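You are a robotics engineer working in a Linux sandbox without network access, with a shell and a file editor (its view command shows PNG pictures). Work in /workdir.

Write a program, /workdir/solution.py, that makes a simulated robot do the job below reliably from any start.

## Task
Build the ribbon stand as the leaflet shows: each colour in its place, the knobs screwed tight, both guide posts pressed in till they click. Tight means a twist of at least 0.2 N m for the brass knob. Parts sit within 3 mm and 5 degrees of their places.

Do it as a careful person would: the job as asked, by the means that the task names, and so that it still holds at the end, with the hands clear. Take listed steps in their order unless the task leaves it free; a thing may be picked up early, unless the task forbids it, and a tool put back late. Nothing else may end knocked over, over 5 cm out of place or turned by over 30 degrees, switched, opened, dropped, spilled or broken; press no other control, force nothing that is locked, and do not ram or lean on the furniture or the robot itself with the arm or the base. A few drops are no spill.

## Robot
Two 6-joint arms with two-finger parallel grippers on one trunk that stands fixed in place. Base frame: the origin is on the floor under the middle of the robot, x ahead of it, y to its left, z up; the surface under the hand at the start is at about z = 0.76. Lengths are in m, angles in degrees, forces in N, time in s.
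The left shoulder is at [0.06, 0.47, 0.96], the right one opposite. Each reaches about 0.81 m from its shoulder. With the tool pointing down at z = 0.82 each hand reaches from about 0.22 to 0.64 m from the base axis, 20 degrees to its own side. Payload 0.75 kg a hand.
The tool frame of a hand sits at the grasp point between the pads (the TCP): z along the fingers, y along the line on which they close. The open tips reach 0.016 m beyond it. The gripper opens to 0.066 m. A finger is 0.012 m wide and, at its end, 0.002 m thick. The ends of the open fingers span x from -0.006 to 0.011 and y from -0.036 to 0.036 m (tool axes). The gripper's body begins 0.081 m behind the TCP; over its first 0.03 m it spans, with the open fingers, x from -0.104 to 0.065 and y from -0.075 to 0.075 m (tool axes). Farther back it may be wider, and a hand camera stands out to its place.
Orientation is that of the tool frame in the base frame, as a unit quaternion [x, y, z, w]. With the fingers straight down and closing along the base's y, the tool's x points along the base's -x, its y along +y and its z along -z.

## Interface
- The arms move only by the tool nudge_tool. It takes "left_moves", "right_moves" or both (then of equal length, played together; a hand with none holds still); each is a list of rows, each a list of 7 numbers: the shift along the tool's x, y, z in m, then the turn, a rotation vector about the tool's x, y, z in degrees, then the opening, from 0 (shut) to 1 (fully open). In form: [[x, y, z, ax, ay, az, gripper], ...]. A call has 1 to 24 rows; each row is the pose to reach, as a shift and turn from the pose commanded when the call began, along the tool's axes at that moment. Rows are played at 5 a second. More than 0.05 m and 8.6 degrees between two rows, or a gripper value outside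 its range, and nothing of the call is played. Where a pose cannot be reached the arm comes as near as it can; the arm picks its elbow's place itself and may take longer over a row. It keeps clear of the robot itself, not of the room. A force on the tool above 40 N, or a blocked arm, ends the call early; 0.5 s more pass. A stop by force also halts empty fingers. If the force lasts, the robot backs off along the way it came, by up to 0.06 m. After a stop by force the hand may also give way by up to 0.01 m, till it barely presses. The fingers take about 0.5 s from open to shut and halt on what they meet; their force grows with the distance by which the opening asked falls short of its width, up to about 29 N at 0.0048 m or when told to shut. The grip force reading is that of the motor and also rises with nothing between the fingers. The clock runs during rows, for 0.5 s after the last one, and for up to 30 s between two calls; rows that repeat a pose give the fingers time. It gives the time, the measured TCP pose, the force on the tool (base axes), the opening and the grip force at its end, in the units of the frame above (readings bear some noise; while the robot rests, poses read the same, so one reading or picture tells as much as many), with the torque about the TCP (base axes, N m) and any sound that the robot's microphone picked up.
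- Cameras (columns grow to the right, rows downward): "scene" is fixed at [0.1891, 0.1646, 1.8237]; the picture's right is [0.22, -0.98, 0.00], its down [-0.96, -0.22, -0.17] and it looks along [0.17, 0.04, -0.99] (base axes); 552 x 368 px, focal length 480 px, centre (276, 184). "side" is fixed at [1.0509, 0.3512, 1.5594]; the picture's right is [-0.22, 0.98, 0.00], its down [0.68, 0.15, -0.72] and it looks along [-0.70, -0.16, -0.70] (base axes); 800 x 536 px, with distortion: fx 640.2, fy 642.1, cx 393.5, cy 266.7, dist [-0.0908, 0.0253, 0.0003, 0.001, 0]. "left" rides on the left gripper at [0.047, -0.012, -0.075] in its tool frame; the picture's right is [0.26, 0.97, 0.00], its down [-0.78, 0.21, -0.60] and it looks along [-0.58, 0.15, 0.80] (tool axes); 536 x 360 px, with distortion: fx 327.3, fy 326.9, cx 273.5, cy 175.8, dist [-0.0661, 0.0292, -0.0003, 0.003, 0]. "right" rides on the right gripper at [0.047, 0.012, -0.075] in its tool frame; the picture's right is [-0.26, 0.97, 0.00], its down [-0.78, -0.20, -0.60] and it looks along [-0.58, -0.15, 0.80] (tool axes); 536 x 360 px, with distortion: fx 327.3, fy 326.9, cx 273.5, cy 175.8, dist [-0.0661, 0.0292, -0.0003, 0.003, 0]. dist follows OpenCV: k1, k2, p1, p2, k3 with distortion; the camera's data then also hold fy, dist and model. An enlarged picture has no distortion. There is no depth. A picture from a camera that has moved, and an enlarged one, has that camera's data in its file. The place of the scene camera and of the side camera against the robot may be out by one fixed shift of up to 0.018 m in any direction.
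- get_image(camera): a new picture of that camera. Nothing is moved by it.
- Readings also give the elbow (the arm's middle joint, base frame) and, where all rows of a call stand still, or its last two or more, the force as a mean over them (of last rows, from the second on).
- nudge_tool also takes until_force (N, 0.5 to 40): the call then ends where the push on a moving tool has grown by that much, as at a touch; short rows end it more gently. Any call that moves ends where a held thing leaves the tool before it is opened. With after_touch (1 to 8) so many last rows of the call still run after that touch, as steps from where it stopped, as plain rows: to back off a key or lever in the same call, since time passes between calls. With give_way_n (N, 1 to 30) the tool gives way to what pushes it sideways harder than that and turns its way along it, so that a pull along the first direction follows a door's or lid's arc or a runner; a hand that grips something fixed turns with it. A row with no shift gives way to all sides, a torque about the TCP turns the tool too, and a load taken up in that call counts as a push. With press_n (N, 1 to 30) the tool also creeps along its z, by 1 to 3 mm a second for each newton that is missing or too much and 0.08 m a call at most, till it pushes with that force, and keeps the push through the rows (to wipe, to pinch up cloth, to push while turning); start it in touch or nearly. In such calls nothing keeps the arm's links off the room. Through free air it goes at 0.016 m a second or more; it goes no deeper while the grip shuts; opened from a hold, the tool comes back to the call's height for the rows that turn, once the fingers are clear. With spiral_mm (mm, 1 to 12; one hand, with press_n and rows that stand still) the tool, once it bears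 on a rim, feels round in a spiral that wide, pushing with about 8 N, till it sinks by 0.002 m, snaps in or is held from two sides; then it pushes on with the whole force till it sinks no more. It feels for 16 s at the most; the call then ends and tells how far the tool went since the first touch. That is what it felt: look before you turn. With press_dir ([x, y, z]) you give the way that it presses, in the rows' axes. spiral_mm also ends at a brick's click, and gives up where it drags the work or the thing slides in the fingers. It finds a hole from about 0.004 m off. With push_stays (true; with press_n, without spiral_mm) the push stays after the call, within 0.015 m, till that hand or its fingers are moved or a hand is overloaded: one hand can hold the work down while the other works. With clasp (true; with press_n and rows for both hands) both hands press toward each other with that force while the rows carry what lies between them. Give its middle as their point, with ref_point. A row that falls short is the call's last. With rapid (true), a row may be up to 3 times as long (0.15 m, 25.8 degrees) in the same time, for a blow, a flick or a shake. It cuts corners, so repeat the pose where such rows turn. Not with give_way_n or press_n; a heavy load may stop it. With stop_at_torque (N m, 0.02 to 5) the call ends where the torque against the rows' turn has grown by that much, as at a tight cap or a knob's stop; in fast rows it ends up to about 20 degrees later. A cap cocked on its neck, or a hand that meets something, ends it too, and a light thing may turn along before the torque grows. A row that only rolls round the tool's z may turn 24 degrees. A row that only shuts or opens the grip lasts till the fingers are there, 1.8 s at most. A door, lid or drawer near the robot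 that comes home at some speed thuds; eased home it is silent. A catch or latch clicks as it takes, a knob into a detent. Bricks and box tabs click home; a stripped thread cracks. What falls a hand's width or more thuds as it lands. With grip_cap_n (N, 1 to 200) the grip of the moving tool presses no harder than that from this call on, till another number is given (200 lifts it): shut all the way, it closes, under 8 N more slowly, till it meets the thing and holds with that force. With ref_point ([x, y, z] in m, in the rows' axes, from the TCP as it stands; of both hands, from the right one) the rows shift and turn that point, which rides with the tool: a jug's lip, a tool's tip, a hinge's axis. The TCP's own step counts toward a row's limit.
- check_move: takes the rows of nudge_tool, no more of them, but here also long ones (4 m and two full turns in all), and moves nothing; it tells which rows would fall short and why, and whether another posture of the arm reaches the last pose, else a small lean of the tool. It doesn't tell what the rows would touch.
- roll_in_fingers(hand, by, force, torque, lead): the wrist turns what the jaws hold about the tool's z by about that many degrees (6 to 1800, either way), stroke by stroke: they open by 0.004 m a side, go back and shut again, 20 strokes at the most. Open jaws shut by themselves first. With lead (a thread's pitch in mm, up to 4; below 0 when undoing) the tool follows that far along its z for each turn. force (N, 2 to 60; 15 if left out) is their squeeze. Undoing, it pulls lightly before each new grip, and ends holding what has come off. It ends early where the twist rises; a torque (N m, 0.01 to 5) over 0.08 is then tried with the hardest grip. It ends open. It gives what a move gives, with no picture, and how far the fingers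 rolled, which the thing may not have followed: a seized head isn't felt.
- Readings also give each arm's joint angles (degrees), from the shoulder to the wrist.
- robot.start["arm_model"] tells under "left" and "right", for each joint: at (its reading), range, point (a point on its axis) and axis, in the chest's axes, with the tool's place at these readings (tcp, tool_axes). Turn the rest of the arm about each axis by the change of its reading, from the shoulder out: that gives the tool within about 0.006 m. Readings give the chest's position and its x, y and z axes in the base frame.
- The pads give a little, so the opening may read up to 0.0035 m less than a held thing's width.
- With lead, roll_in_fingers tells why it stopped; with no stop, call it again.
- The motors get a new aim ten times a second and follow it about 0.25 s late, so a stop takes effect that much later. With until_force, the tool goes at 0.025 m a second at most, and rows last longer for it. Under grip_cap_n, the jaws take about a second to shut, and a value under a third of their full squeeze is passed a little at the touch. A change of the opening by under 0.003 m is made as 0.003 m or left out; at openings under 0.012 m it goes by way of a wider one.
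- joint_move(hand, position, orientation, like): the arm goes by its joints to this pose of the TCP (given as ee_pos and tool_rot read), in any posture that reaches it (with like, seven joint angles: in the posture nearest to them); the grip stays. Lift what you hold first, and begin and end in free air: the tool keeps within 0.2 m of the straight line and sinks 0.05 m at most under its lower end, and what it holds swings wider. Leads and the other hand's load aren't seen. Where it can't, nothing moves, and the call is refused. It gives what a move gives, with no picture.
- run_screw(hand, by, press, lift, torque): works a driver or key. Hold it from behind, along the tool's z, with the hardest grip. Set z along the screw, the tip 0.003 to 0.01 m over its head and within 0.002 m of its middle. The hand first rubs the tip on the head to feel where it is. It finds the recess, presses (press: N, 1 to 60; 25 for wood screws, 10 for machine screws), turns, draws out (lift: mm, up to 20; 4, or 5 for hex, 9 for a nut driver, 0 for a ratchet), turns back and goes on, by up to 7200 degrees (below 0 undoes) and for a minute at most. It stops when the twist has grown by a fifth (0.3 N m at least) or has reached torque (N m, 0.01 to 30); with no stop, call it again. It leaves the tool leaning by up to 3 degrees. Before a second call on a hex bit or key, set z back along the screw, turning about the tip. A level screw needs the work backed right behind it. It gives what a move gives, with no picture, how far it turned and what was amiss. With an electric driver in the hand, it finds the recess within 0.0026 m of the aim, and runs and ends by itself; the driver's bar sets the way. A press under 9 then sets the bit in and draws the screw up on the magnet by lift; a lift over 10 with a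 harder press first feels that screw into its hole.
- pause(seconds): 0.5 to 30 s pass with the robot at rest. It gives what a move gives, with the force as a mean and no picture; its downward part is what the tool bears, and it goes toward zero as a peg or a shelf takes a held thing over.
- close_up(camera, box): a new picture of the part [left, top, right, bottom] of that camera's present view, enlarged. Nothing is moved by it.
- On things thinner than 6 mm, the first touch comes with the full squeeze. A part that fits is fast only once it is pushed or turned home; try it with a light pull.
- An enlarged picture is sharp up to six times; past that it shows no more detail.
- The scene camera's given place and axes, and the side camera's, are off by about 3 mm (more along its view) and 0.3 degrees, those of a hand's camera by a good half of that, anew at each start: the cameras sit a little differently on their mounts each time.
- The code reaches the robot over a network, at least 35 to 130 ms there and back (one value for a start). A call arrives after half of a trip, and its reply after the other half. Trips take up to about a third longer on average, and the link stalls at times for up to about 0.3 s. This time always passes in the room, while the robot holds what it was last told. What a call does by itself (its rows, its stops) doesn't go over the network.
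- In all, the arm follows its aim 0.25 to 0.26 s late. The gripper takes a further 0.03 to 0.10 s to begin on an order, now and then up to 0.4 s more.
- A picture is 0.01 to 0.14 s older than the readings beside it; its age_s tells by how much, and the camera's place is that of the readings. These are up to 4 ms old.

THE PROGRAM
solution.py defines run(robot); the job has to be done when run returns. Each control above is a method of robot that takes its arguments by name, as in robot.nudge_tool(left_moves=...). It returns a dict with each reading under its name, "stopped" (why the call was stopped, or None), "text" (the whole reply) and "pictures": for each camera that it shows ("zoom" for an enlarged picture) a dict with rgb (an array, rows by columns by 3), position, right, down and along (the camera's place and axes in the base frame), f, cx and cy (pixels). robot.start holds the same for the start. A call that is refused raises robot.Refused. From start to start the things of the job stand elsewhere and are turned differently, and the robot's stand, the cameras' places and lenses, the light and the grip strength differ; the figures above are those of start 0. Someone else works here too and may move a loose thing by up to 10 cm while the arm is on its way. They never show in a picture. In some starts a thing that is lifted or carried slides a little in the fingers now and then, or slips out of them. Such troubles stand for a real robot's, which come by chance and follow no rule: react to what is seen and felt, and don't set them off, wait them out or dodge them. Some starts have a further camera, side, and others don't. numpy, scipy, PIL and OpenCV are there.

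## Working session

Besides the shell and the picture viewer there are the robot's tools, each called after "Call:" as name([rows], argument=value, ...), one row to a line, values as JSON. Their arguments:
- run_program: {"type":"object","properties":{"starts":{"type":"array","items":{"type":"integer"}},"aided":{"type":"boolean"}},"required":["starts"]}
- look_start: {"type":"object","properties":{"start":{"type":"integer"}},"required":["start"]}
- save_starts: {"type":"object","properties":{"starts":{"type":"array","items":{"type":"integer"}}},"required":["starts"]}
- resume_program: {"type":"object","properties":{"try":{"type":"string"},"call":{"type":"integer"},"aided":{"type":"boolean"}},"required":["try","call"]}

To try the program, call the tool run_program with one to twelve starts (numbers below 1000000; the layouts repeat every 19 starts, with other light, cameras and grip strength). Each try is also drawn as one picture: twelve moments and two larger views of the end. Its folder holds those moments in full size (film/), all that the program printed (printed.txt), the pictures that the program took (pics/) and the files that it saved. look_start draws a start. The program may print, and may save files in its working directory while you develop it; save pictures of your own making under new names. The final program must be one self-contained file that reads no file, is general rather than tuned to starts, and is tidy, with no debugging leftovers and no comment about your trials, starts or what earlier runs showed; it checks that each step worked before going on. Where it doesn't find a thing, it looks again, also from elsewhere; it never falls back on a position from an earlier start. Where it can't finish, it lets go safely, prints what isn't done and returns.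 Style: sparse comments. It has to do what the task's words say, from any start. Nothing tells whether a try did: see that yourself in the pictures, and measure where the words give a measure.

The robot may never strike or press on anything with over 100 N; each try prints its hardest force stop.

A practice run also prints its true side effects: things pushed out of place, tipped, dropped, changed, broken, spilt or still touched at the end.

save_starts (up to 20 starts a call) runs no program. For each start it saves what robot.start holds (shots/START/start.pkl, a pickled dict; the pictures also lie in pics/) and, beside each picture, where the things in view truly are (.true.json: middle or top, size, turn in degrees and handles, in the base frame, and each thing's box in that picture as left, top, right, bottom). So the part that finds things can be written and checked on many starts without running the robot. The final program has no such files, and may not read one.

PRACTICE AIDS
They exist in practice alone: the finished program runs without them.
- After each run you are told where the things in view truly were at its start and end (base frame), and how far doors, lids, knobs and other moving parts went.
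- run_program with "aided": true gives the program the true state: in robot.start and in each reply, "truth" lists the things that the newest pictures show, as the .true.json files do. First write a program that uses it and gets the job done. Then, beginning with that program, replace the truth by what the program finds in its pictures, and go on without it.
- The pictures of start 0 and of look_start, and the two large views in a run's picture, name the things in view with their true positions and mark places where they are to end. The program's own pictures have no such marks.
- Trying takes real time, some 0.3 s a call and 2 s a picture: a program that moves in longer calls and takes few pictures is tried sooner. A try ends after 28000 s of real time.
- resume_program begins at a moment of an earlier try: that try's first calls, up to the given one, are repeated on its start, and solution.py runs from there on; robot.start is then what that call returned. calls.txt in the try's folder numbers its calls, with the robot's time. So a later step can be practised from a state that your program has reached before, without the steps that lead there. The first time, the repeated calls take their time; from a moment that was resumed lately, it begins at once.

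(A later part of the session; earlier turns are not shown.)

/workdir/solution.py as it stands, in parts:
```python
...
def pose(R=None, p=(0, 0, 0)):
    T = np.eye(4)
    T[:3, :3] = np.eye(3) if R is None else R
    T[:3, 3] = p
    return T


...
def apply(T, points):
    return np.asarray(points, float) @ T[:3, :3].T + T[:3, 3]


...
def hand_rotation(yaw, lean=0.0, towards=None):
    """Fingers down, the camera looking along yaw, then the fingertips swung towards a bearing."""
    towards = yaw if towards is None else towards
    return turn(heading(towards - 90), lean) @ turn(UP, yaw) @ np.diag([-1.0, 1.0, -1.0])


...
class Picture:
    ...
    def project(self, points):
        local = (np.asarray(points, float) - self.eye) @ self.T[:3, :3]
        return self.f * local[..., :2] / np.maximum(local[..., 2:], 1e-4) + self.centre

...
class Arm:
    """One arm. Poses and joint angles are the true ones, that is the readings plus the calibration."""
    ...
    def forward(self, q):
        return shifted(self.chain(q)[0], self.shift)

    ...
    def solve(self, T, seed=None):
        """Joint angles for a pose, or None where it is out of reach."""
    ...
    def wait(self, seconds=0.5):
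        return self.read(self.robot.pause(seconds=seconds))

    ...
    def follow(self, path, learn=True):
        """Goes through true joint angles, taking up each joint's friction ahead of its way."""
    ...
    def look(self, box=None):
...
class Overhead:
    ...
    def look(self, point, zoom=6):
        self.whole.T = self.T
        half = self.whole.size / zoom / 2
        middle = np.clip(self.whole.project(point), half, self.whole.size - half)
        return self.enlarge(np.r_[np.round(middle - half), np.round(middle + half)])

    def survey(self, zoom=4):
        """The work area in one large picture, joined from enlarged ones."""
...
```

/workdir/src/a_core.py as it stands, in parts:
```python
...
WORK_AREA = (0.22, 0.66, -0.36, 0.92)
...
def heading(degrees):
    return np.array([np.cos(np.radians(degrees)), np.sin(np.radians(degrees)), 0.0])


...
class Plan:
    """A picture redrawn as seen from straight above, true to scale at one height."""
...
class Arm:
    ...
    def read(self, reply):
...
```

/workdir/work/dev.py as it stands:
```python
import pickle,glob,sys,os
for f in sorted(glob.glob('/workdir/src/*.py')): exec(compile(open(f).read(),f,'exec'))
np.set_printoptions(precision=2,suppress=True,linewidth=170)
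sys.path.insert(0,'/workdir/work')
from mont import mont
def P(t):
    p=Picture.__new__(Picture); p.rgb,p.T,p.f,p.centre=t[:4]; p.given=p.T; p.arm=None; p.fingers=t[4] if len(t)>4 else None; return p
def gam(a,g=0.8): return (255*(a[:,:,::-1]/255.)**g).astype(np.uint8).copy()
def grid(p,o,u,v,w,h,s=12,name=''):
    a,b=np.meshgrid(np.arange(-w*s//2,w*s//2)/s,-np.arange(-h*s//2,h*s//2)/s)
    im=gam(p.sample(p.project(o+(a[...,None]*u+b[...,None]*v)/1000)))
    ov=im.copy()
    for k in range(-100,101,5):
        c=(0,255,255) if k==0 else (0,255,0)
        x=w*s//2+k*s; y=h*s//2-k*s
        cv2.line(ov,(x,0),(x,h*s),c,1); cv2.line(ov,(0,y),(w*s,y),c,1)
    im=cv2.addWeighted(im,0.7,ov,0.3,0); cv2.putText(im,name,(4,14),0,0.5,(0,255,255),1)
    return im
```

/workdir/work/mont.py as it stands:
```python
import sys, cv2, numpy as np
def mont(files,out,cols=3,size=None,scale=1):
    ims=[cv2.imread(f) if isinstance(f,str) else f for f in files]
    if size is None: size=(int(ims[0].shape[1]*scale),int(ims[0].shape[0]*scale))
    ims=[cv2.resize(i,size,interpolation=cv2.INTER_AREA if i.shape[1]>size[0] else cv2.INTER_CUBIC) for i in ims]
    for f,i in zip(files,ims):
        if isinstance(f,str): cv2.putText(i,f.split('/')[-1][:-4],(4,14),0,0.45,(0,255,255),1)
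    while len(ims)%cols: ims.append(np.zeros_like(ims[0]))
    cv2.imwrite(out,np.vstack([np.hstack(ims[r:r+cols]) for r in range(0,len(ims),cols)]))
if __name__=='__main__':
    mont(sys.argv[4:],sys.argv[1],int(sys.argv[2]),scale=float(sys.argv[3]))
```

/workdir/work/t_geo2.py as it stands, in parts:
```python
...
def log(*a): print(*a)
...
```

View /workdir/start0/pics/000_scene.png

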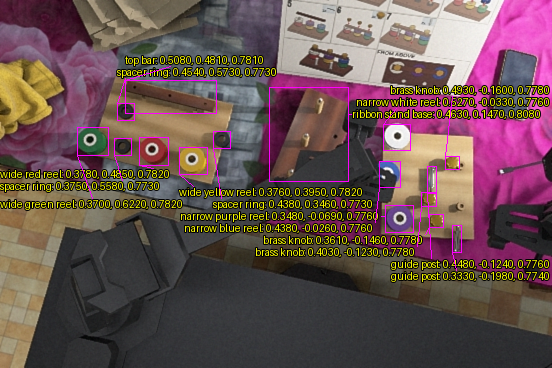

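View /workdir/start0/pics/000_side.png

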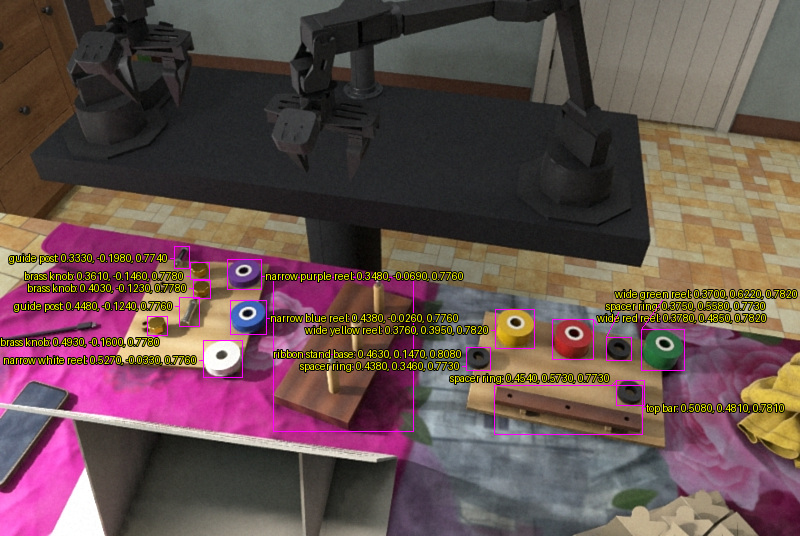

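```bash
cd /workdir; ls shots/13 shots/13/pics; cat shots/13/pics/*scene.true.json | head -c 5000; cat runs/009_start13/printed.txt | tail -30 | cut -c1-300
```

```text
shots/13:
pics
start.pkl

shots/13/pics:
000_left.json
000_left.png
000_left.true.json
000_right.json
000_right.png
000_right.true.json
000_scene.json
000_scene.png
000_scene.true.json
000_side.json
000_side.png
000_side.true.json
{"time_s": 0.0, "things": [{"name": "ribbon stand base", "centre": [0.472, 0.291, 0.808], "size": [0.25, 0.12, 0.096], "yaw": 25.0, "tilt": 0, "foot_top_z": [0.76, 0.856], "box": [269, 152, 335, 231]}, {"name": "spacer ring", "centre": [0.507, 0.806, 0.765], "size": [0.036, 0.036, 0.011], "yaw": 127.0, "tilt": 0, "foot_top_z": [0.76, 0.771], "box": [103, 201, 117, 214]}, {"name": "wide red reel", "centre": [0.342, 0.627, 0.782], "size": [0.056, 0.056, 0.029], "yaw": 0.0, "tilt": 0, "foot_top_z": [0.768, 0.797], "box": [168, 238, 191, 261]}, {"name": "narrow white reel", "centre": [0.559, 0.125, 0.776], "size": [0.056, 0.056, 0.016], "yaw": -175.0, "tilt": 0, "foot_top_z": [0.768, 0.784], "box": [331, 138, 350, 157]}, {"name": "spacer ring", "centre": [0.425, 0.713, 0.773], "size": [0.036, 0.036, 0.011], "yaw": 33.0, "tilt": 0, "foot_top_z": [0.768, 0.779], "box": [138, 221, 152, 235]}, {"name": "wide yellow reel", "centre": [0.363, 0.487, 0.782], "size": [0.056, 0.056, 0.029], "yaw": 7.0, "tilt": 0, "foot_top_z": [0.768, 0.797], "box": [219, 221, 238, 241]}, {"name": "narrow purple reel", "centre": [0.372, 0.106, 0.776], "size": [0.056, 0.056, 0.016], "yaw": -93.0, "tilt": 0, "foot_top_z": [0.768, 0.784], "box": [353, 194, 374, 215]}, {"name": "spacer ring", "centre": [0.486, 0.478, 0.771], "size": [0.036, 0.036, 0.011], "yaw": 14.0, "tilt": 21, "foot_top_z": [0.758, 0.784], "box":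 [219, 186, 233, 199]}, {"name": "wide green reel", "centre": [0.338, 0.758, 0.782], "size": [0.056, 0.056, 0.029], "yaw": 37.0, "tilt": 0, "foot_top_z": [0.768, 0.797], "box": [119, 249, 143, 272]}, {"name": "narrow blue reel", "centre": [0.452, 0.101, 0.776], "size": [0.056, 0.056, 0.016], "yaw": -93.0, "tilt": 0, "foot_top_z": [0.768, 0.784], "box": [347, 169, 368, 189]}, {"name": "top bar", "centre": [0.494, 0.625, 0.781], "size": [0.204, 0.024, 0.01], "yaw": -90.0, "tilt": 0, "foot_top_z": [0.776, 0.786], "box": [136, 187, 210, 209]}, {"name": "brass knob", "centre": [0.395, 0.038, 0.778], "size": [0.028, 0.028, 0.021], "yaw": 172.0, "tilt": 0, "foot_top_z": [0.768, 0.789], "box": [379, 186, 390, 197]}, {"name": "brass knob", "centre": [0.525, -0.053, 0.778], "size": [0.028, 0.028, 0.021], "yaw": -18.0, "tilt": 0, "foot_top_z": [0.768, 0.789], "box": [397, 141, 407, 151]}, {"name": "brass knob", "centre": [0.515, -0.004, 0.778], "size": [0.028, 0.028, 0.021], "yaw": 96.0, "tilt": 0, "foot_top_z": [0.768, 0.789], "box": [382, 147, 392, 157]}, {"name": "guide post", "centre": [0.46, -0.005, 0.776], "size": [0.016, 0.016, 0.057], "yaw": -168.0, "tilt": 90, "foot_top_z": [0.768, 0.784], "box": [387, 161, 399, 179]}, {"name": "guide post", "centre": [0.515, 0.071, 0.776], "size": [0.016, 0.016, 0.057], "yaw": -136.0, "tilt": 90, "foot_top_z": [0.768, 0.784], "box": [353, 151, 371, 164]}]}unreachable [0.47 0.3  0.94]
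52.47534894943237
calibration 4930 0.54 [  0.74   0.3   -0.48  -3.74   0.88  -2.97  -0.89   1.78  -3.31   0.06   0.02   0.04   0.04  -0.32   0.01   1.64  -0.27   0.43  -3.23  -2.7   -1.31   0.08  -1.08  -0.04
  -0.13  -0.04  -0.03  -0.04   0.32   0.     3.26   3.63 -10.3   -0.01   0.2    0.54  -0.94]
85.76360058784485
unreachable [0.42 0.42 0.95]
```

```bash
cd /workdir; cat > work/v1.py <<'EOF'
exec(open('/workdir/work/dev.py').read())
d=pickle.load(open('/workdir/runs/009_start13/log.pkl','rb'))
print(d.keys())
s=P(d['pics'][0]); print(s.rgb.shape,s.f,s.T)
pl=Plan(s,0.775,WORK_AREA,0.0008)
cv2.imwrite('/workdir/work/a.png',np.rot90(gam(pl.rgb),1)[:, ::-1])
ks=['spindle0_w','spindle2_w','hole0_w','red0_w','ring0_w','bar0_w','purple1_w','knob0_w','post1_w']
mont([gam(d[k][0]) for k in ks if k in d],'/workdir/work/b.png',3)
EOF
python3 work/v1.py
```

```text
dict_keys(['pics', 'spindle0_w', 'spindle0', 'spindle1_w', 'spindle1', 'spindle2_w', 'spindle2', 'spindle3_w', 'spindle3', 'hole0_w', 'hole0', 'hole1_w', 'hole1', 'red0_w', 'red0', 'ring0_w', 'ring0', 'bar0_w', 'bar0', 'purple0_w', 'purple0', 'red1_w', 'red1', 'ring1_w', 'ring1', 'bar1_w', 'bar1', 'purple1_w', 'purple1', 'knob0_w', 'knob0', 'post0_w', 'post0', 'postb0_w', 'postb0', 'knob1_w', 'knob1', 'post1_w', 'post1', 'postb1_w', 'postb1', 'knob2_w', 'knob2', 'post2_w', 'post2', 'postb2_w', 'postb2', 'finger1'])
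(1472, 2208, 3) 2022.0 [[-0.19 -0.9   0.39 -0.08]
 [-0.98  0.17 -0.08  0.45]
 [ 0.   -0.4  -0.92  2.1 ]
 [ 0.    0.    0.    1.  ]]
```

View /workdir/work/a.png

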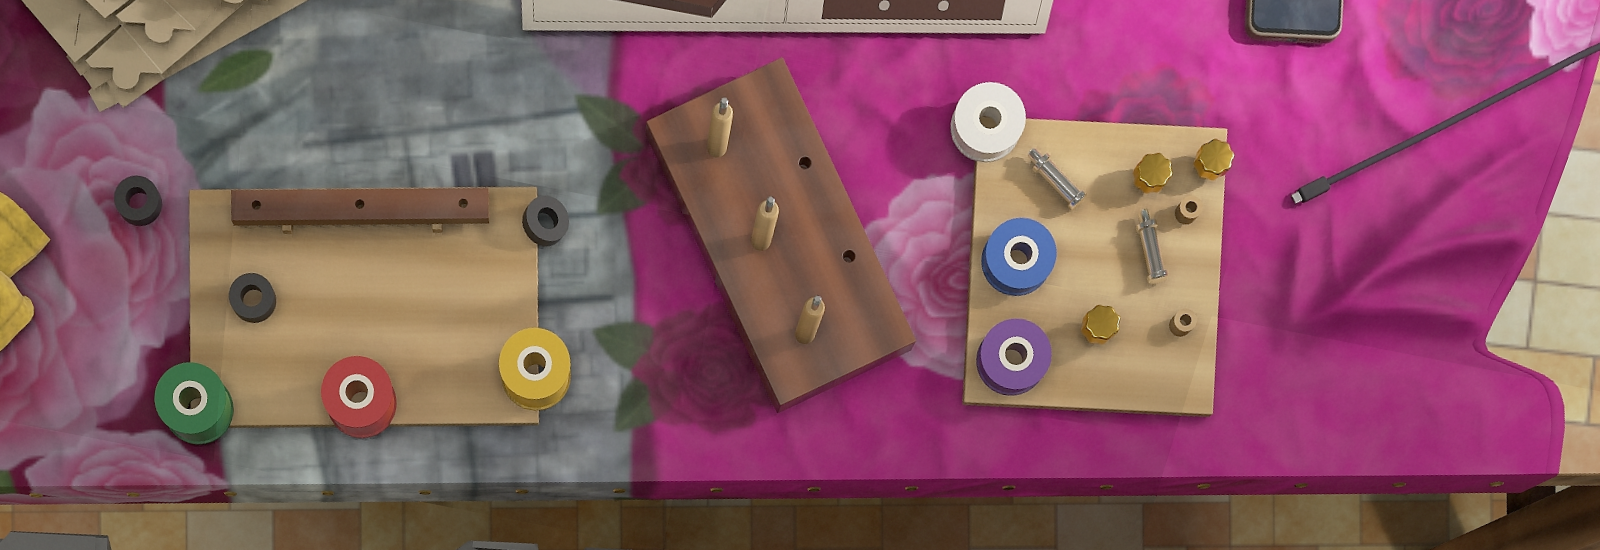

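View /workdir/work/b.png

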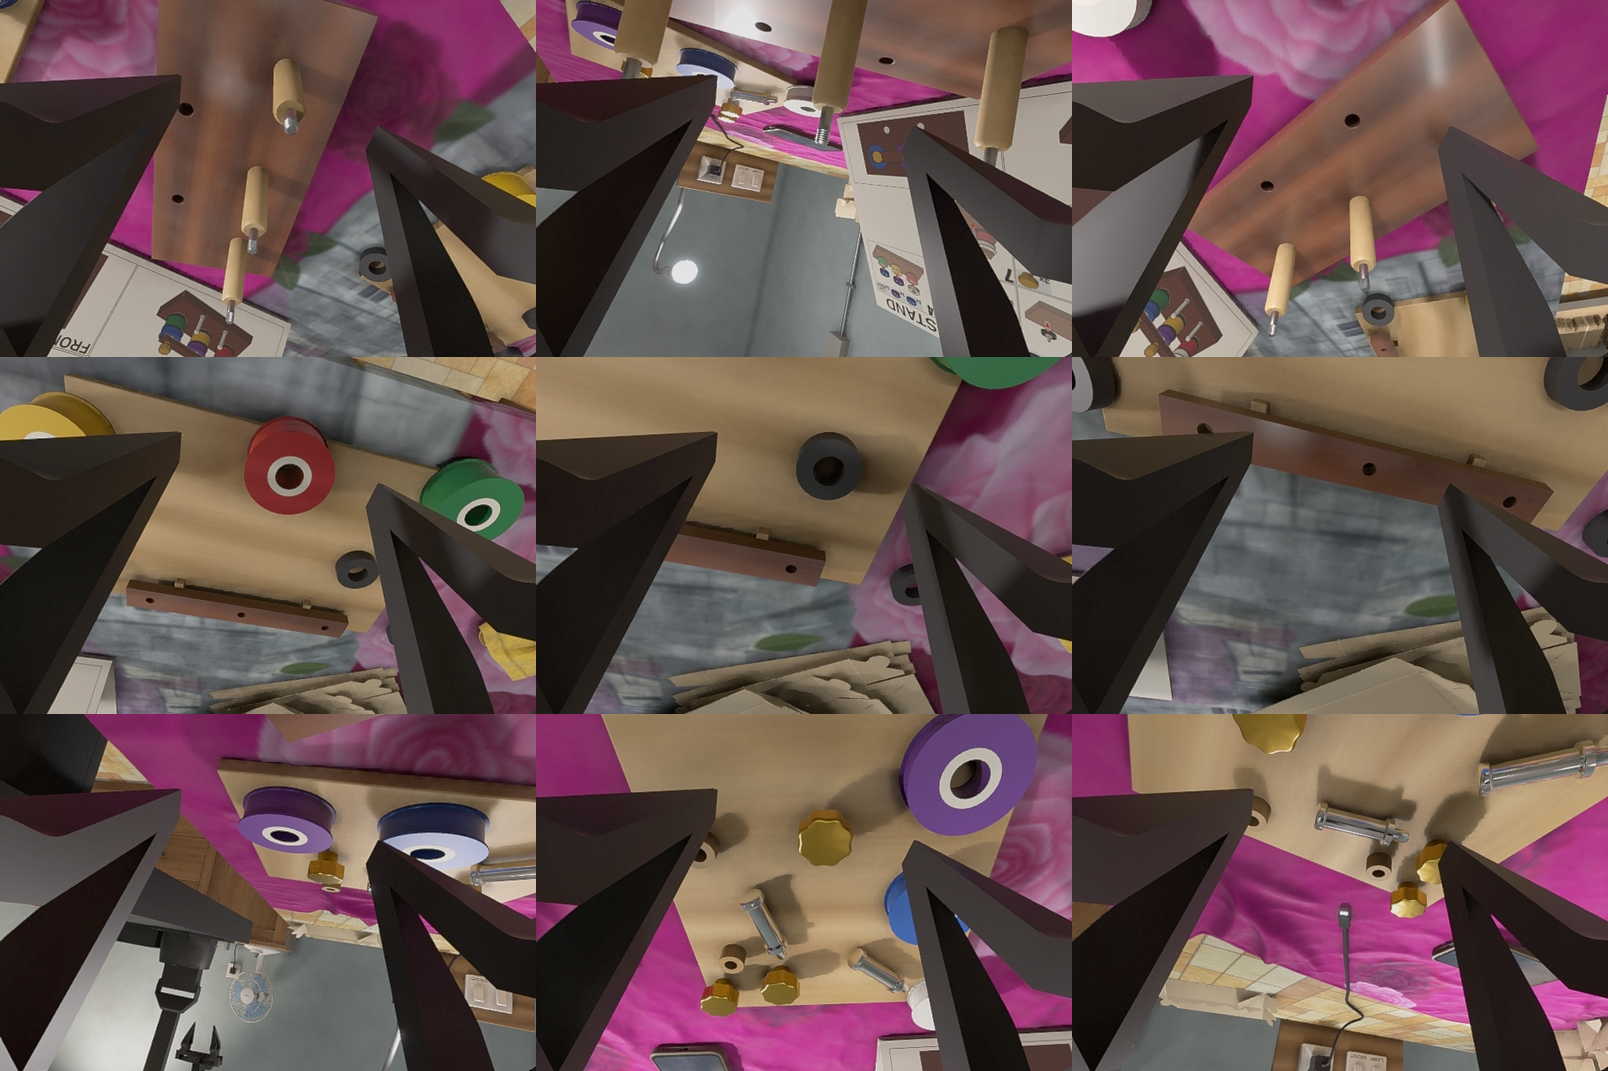

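```bash
cd /workdir; cat > work/v2.py <<'EOF'
exec(open('/workdir/work/dev.py').read())
import json
for s in range(19):
    th={}
    for cam in('scene','side','left','right'):
        f=f'/workdir/shots/{s}/pics/000_{cam}.true.json'
        if os.path.exists(f):
            for t in json.load(open(f))['things']: th[(t['name'],tuple(t['centre']))]=t
    b=[t for t in th.values() if 'base' in t['name']][0]
    c=np.array(b['centre']); u=heading(b['yaw']); v=heading(b['yaw']+90)
    sp=[c+u*k+v*0.018 for k in(-.08,0,.08)]; ho=[c+u*k-v*.038 for k in(-.04,.04)]
    D=lambda p,sy:np.hypot(p[0]-.06,p[1]-sy*.47)
    print(s,c[:2],b['yaw'],'L',np.array([D(p,1) for p in sp+ho]).round(3),'R',np.array([D(p,-1) for p in sp+ho]), len(th))
st=pickle.load(open('/workdir/shots/0/start.pkl','rb'))
print(st['arm_model']['left']); print([k for k in st]); print(st['text'][:1500])
EOF
python3 work/v2.py
```

```text
0 [0.46 0.15] -10.0 L [0.44 0.51 0.58 0.5  0.57] R [0.73 0.75 0.79 0.69 0.72] 16
1 [0.51 0.2 ] 42.0 L [0.49 0.51 0.54 0.56 0.58] R [0.73 0.81 0.89 0.76 0.84] 16
2 [0.41 0.28] 172.0 L [0.48 0.4  0.33 0.42 0.34] R [0.83 0.81 0.79 0.87 0.85] 16
3 [0.4  0.17] 153.0 L [0.54 0.46 0.38 0.48 0.41] R [0.71 0.7  0.71 0.76 0.76] 16
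4 [0.4  0.23] -33.0 L [0.34 0.42 0.5  0.38 0.46] R [0.81 0.8  0.79 0.75 0.74] 16
5 [0.45 0.2 ] -21.0 L [0.39 0.47 0.55 0.45 0.52] R [0.79 0.8  0.81 0.74 0.75] 16
6 [0.47 0.2 ] -86.0 L [0.47 0.51 0.56 0.44 0.49] R [0.87 0.8  0.74 0.8  0.74] 16
7 [0.38 0.07] -178.0 L [0.57 0.52 0.48 0.5  0.45] R [0.66 0.62 0.58 0.69 0.64] 16
8 [0.41 0.25] 170.0 L [0.49 0.42 0.35 0.44 0.36] R [0.81 0.79 0.77 0.85 0.83] 16
9 [0.46 0.15] 30.0 L [0.47 0.5  0.53 0.54 0.56] R [0.68 0.75 0.82 0.69 0.76] 16
10 [0.41 0.21] 22.0 L [0.38 0.42 0.47 0.45 0.49] R [0.72 0.78 0.84 0.71 0.78] 16
11 [0.4 0.2] -138.0 L [0.47 0.46 0.45 0.41 0.4 ] R [0.82 0.74 0.67 0.8  0.73] 16
12 [0.39 0.2 ] -57.0 L [0.36 0.44 0.51 0.38 0.46] R [0.8  0.76 0.72 0.73 0.69] 16
13 [0.47 0.29] 25.0 L [0.39 0.44 0.49 0.46 0.5 ] R [0.81 0.88 0.94 0.81 0.88] 16
14 [0.39 0.23] 143.0 L [0.49 0.41 0.33 0.45 0.37] R [0.75 0.76 0.78 0.81 0.83] 16
15 [0.45 0.31] -154.0 L [0.49 0.44 0.39 0.43 0.37] R [0.92 0.86 0.8  0.92 0.86] 16
16 [0.41 0.34] -14.0 L [0.29 0.37 0.45 0.34 0.42] R [0.89 0.9  0.91 0.84 0.85] 16
17 [0.39 0.24] -178.0 L [0.47 0.41 0.35 0.41 0.34] R [0.8  0.76 0.73 0.83 0.8 ] 16
18 [0.42 0.2 ] 162.0 L [0.53 0.45 0.38 0.47 0.4 ] R [0.76 0.75 0.74 0.81 0.8 ] 16
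{'at': [53.06, 22.37, 0.0, 67.58, 0.03, 90.82, 52.94], 'range': [[-175.0, 175.0], [-104.0, 70.0], [0.0, 0.0], [2.0, 178.0], [-175.0, 175.0], [-105.0, 126.0], [-175.0, 175.0]], 'point': [[0.06, 0.47, -0.0481], [0.06, 0.47, 0.0], [0.06, 0.47, 0.0], [0.1617, 0.3347, 0.2547], [0.2819, 0.1749, 0.2549], [0.342, 0.0949, 0.255], [0.3412, 0.096, 0.1503]], 'axis': [[0.0, 0.0, -1.0], [0.7992, 0.601, 0.0], [0.0, 0.0, 0.0], [0.7992, 0.601, 0.0], [-0.601, 0.7992, -0.0008], [0.7992, 0.601, -0.0005], [0.0085, -0.0104, 0.9999]], 'slides': [False, False, False, False, False, False, False], 'tcp': [0.3404, 0.097, 0.0553], 'tool_axes': [[-1.0, 0.0012, 0.0077], [0.0013, 0.9999, 0.0104], [-0.0077, 0.0104, -0.9999]]}
['stopped', 'text', 'time_s', 'left_ee_pos', 'left_tool_rot', 'left_contact_force', 'left_ft_torque', 'left_width', 'left_grip_force', 'left_joint angles', 'left_elbow', 'right_ee_pos', 'right_tool_rot', 'right_contact_force', 'right_ft_torque', 'right_width', 'right_grip_force', 'right_joint angles', 'right_elbow', 'chest position', 'chest axes', 'pictures', 'arm_model']
time_s: 0.0
left_ee_pos: [0.3405, 0.0971, 1.0153]
left_tool_rot: [0.001, 1.0, 0.005, -0.003]
left_contact_force: [-0.5, 0.5, 0.2]
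left_ft_torque: [0.0, 0.03, 0.0]
left_width: 0.0659
left_grip_force: 0.0
left_joint angles: [53.1, 22.4, 0.0, 67.6, 0.0, 90.8, 52.9]
left_elbow: [0.162, 0.3349, 1.2148]
right_ee_pos: [0.3085, -0.1739, 1.0841]
right_tool_rot: [0.0, 1.0, -0.005, -0.003]
right_contact_force: [0.1, -0.3, 0.1]
right_ft_torque: [0.03, -0.02, 0.01]
right_width: 0.0659
right_grip_force: 0.0
right_joint angles: [50.0, 6.0, 0.0, 78.0, -0.1, 96.7, 49.9]
right_elbow: [0.1183, -0.4009, 1.2519]
chest position: [-0.0001, 0.0, 0.9601]
chest axes: [[1.0, -0.0002, 0.0], [0.0002, 1.0, 0.0], [0.0, 0.0, 1.0]]
```

```bash
cd /workdir; cat > work/t_data.py <<'EOF'

import pickle, time
np.set_printoptions(precision=2,suppress=True,linewidth=170)
def log(*a): print(*a)
def finger_mask(picture):
    mask=np.zeros(picture.rgb.shape[:2],np.uint8)
    T=picture.arm.forward(picture.joints+picture.arm.offset)
    for s in(-1,1):
        V=np.array([(x,s*(picture.opening/2+y),z) for z,xs,ys in((17,(-2,12),(-2,4)),(-35,(-26,22),(-1,22)),(-50,(-28,30),(0,30))) for x in xs for y in np.array(ys)/1000])*[.001,1,.001]
        cv2.fillConvexPoly(mask,cv2.convexHull(picture.project(apply(T,V)).astype(np.int32)),255)
    return mask
VIEWS={'left':[(0.36,0.70,0.95,-90,0,0),(0.44,0.62,0.94,-130,15,20),(0.30,0.55,0.97,10,0,0),(0.40,0.42,0.94,95,0,0),(0.46,0.40,0.95,-80,20,-90),(0.34,0.30,0.99,20,0,0),(0.47,0.30,0.94,130,0,0),(0.40,0.20,0.94,-100,0,0),(0.30,0.16,0.95,-20,10,-50),(0.42,0.06,0.94,70,0,0),(0.44,-0.02,0.95,-140,22,-50),(0.33,0.02,0.93,-50,0,0),(0.36,0.50,0.95,60,20,120)],
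'right':[(0.30,-0.25,0.96,40,0,0),(0.44,-0.22,0.94,120,0,0),(0.38,-0.10,0.93,80,0,0),(0.47,-0.06,0.94,170,18,45),(0.32,-0.02,0.95,0,0,0),(0.42,0.04,0.94,-80,18,55),(0.45,-0.08,0.95,-110,0,0),(0.36,-0.16,0.97,60,20,0),(0.30,-0.05,0.94,-30,15,120)]}
def pack(p): return dict(png=cv2.imencode('.png',p.rgb)[1],T=p.T,given=p.given,f=p.f,centre=p.centre,arm=p.arm.name if p.arm else None,joints=p.joints,opening=p.opening)
def run(robot):
    t=time.time()
    L,R=Arm(robot,'left'),Arm(robot,'right'); O=Overhead(robot)
    def jgo(a,T):
        q=a.solve(T)
        if q is None: print('unreachable',T[:3,3]); return False
        a.follow([q]); return True
    def park(a):
        s=1 if a is L else -1
        jgo(a,pose(hand_rotation(s*90),[0.05,s*0.78,1.12]))
    park(R);park(L)
    pics=[O.survey()]
    whole=robot.get_image(camera='scene')
    for a in (R,L):
        for x,y,z,yaw,lean,to in VIEWS[a.name]:
            if jgo(a,pose(hand_rotation(yaw,lean,to),[x,y,z])):
                a.wait(); pics.append(a.look())
        if a is R: park(a)
    start={k:v for k,v in robot.start.items()}
    pickle.dump(dict(start=start,pics=[pack(p) for p in pics],truth=whole.get('truth'),whole=whole['pictures']['scene']),open('data.pkl','wb'))
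EOF
cat src/*.py work/t_data.py > solution.py
```

```text
(no output)
```

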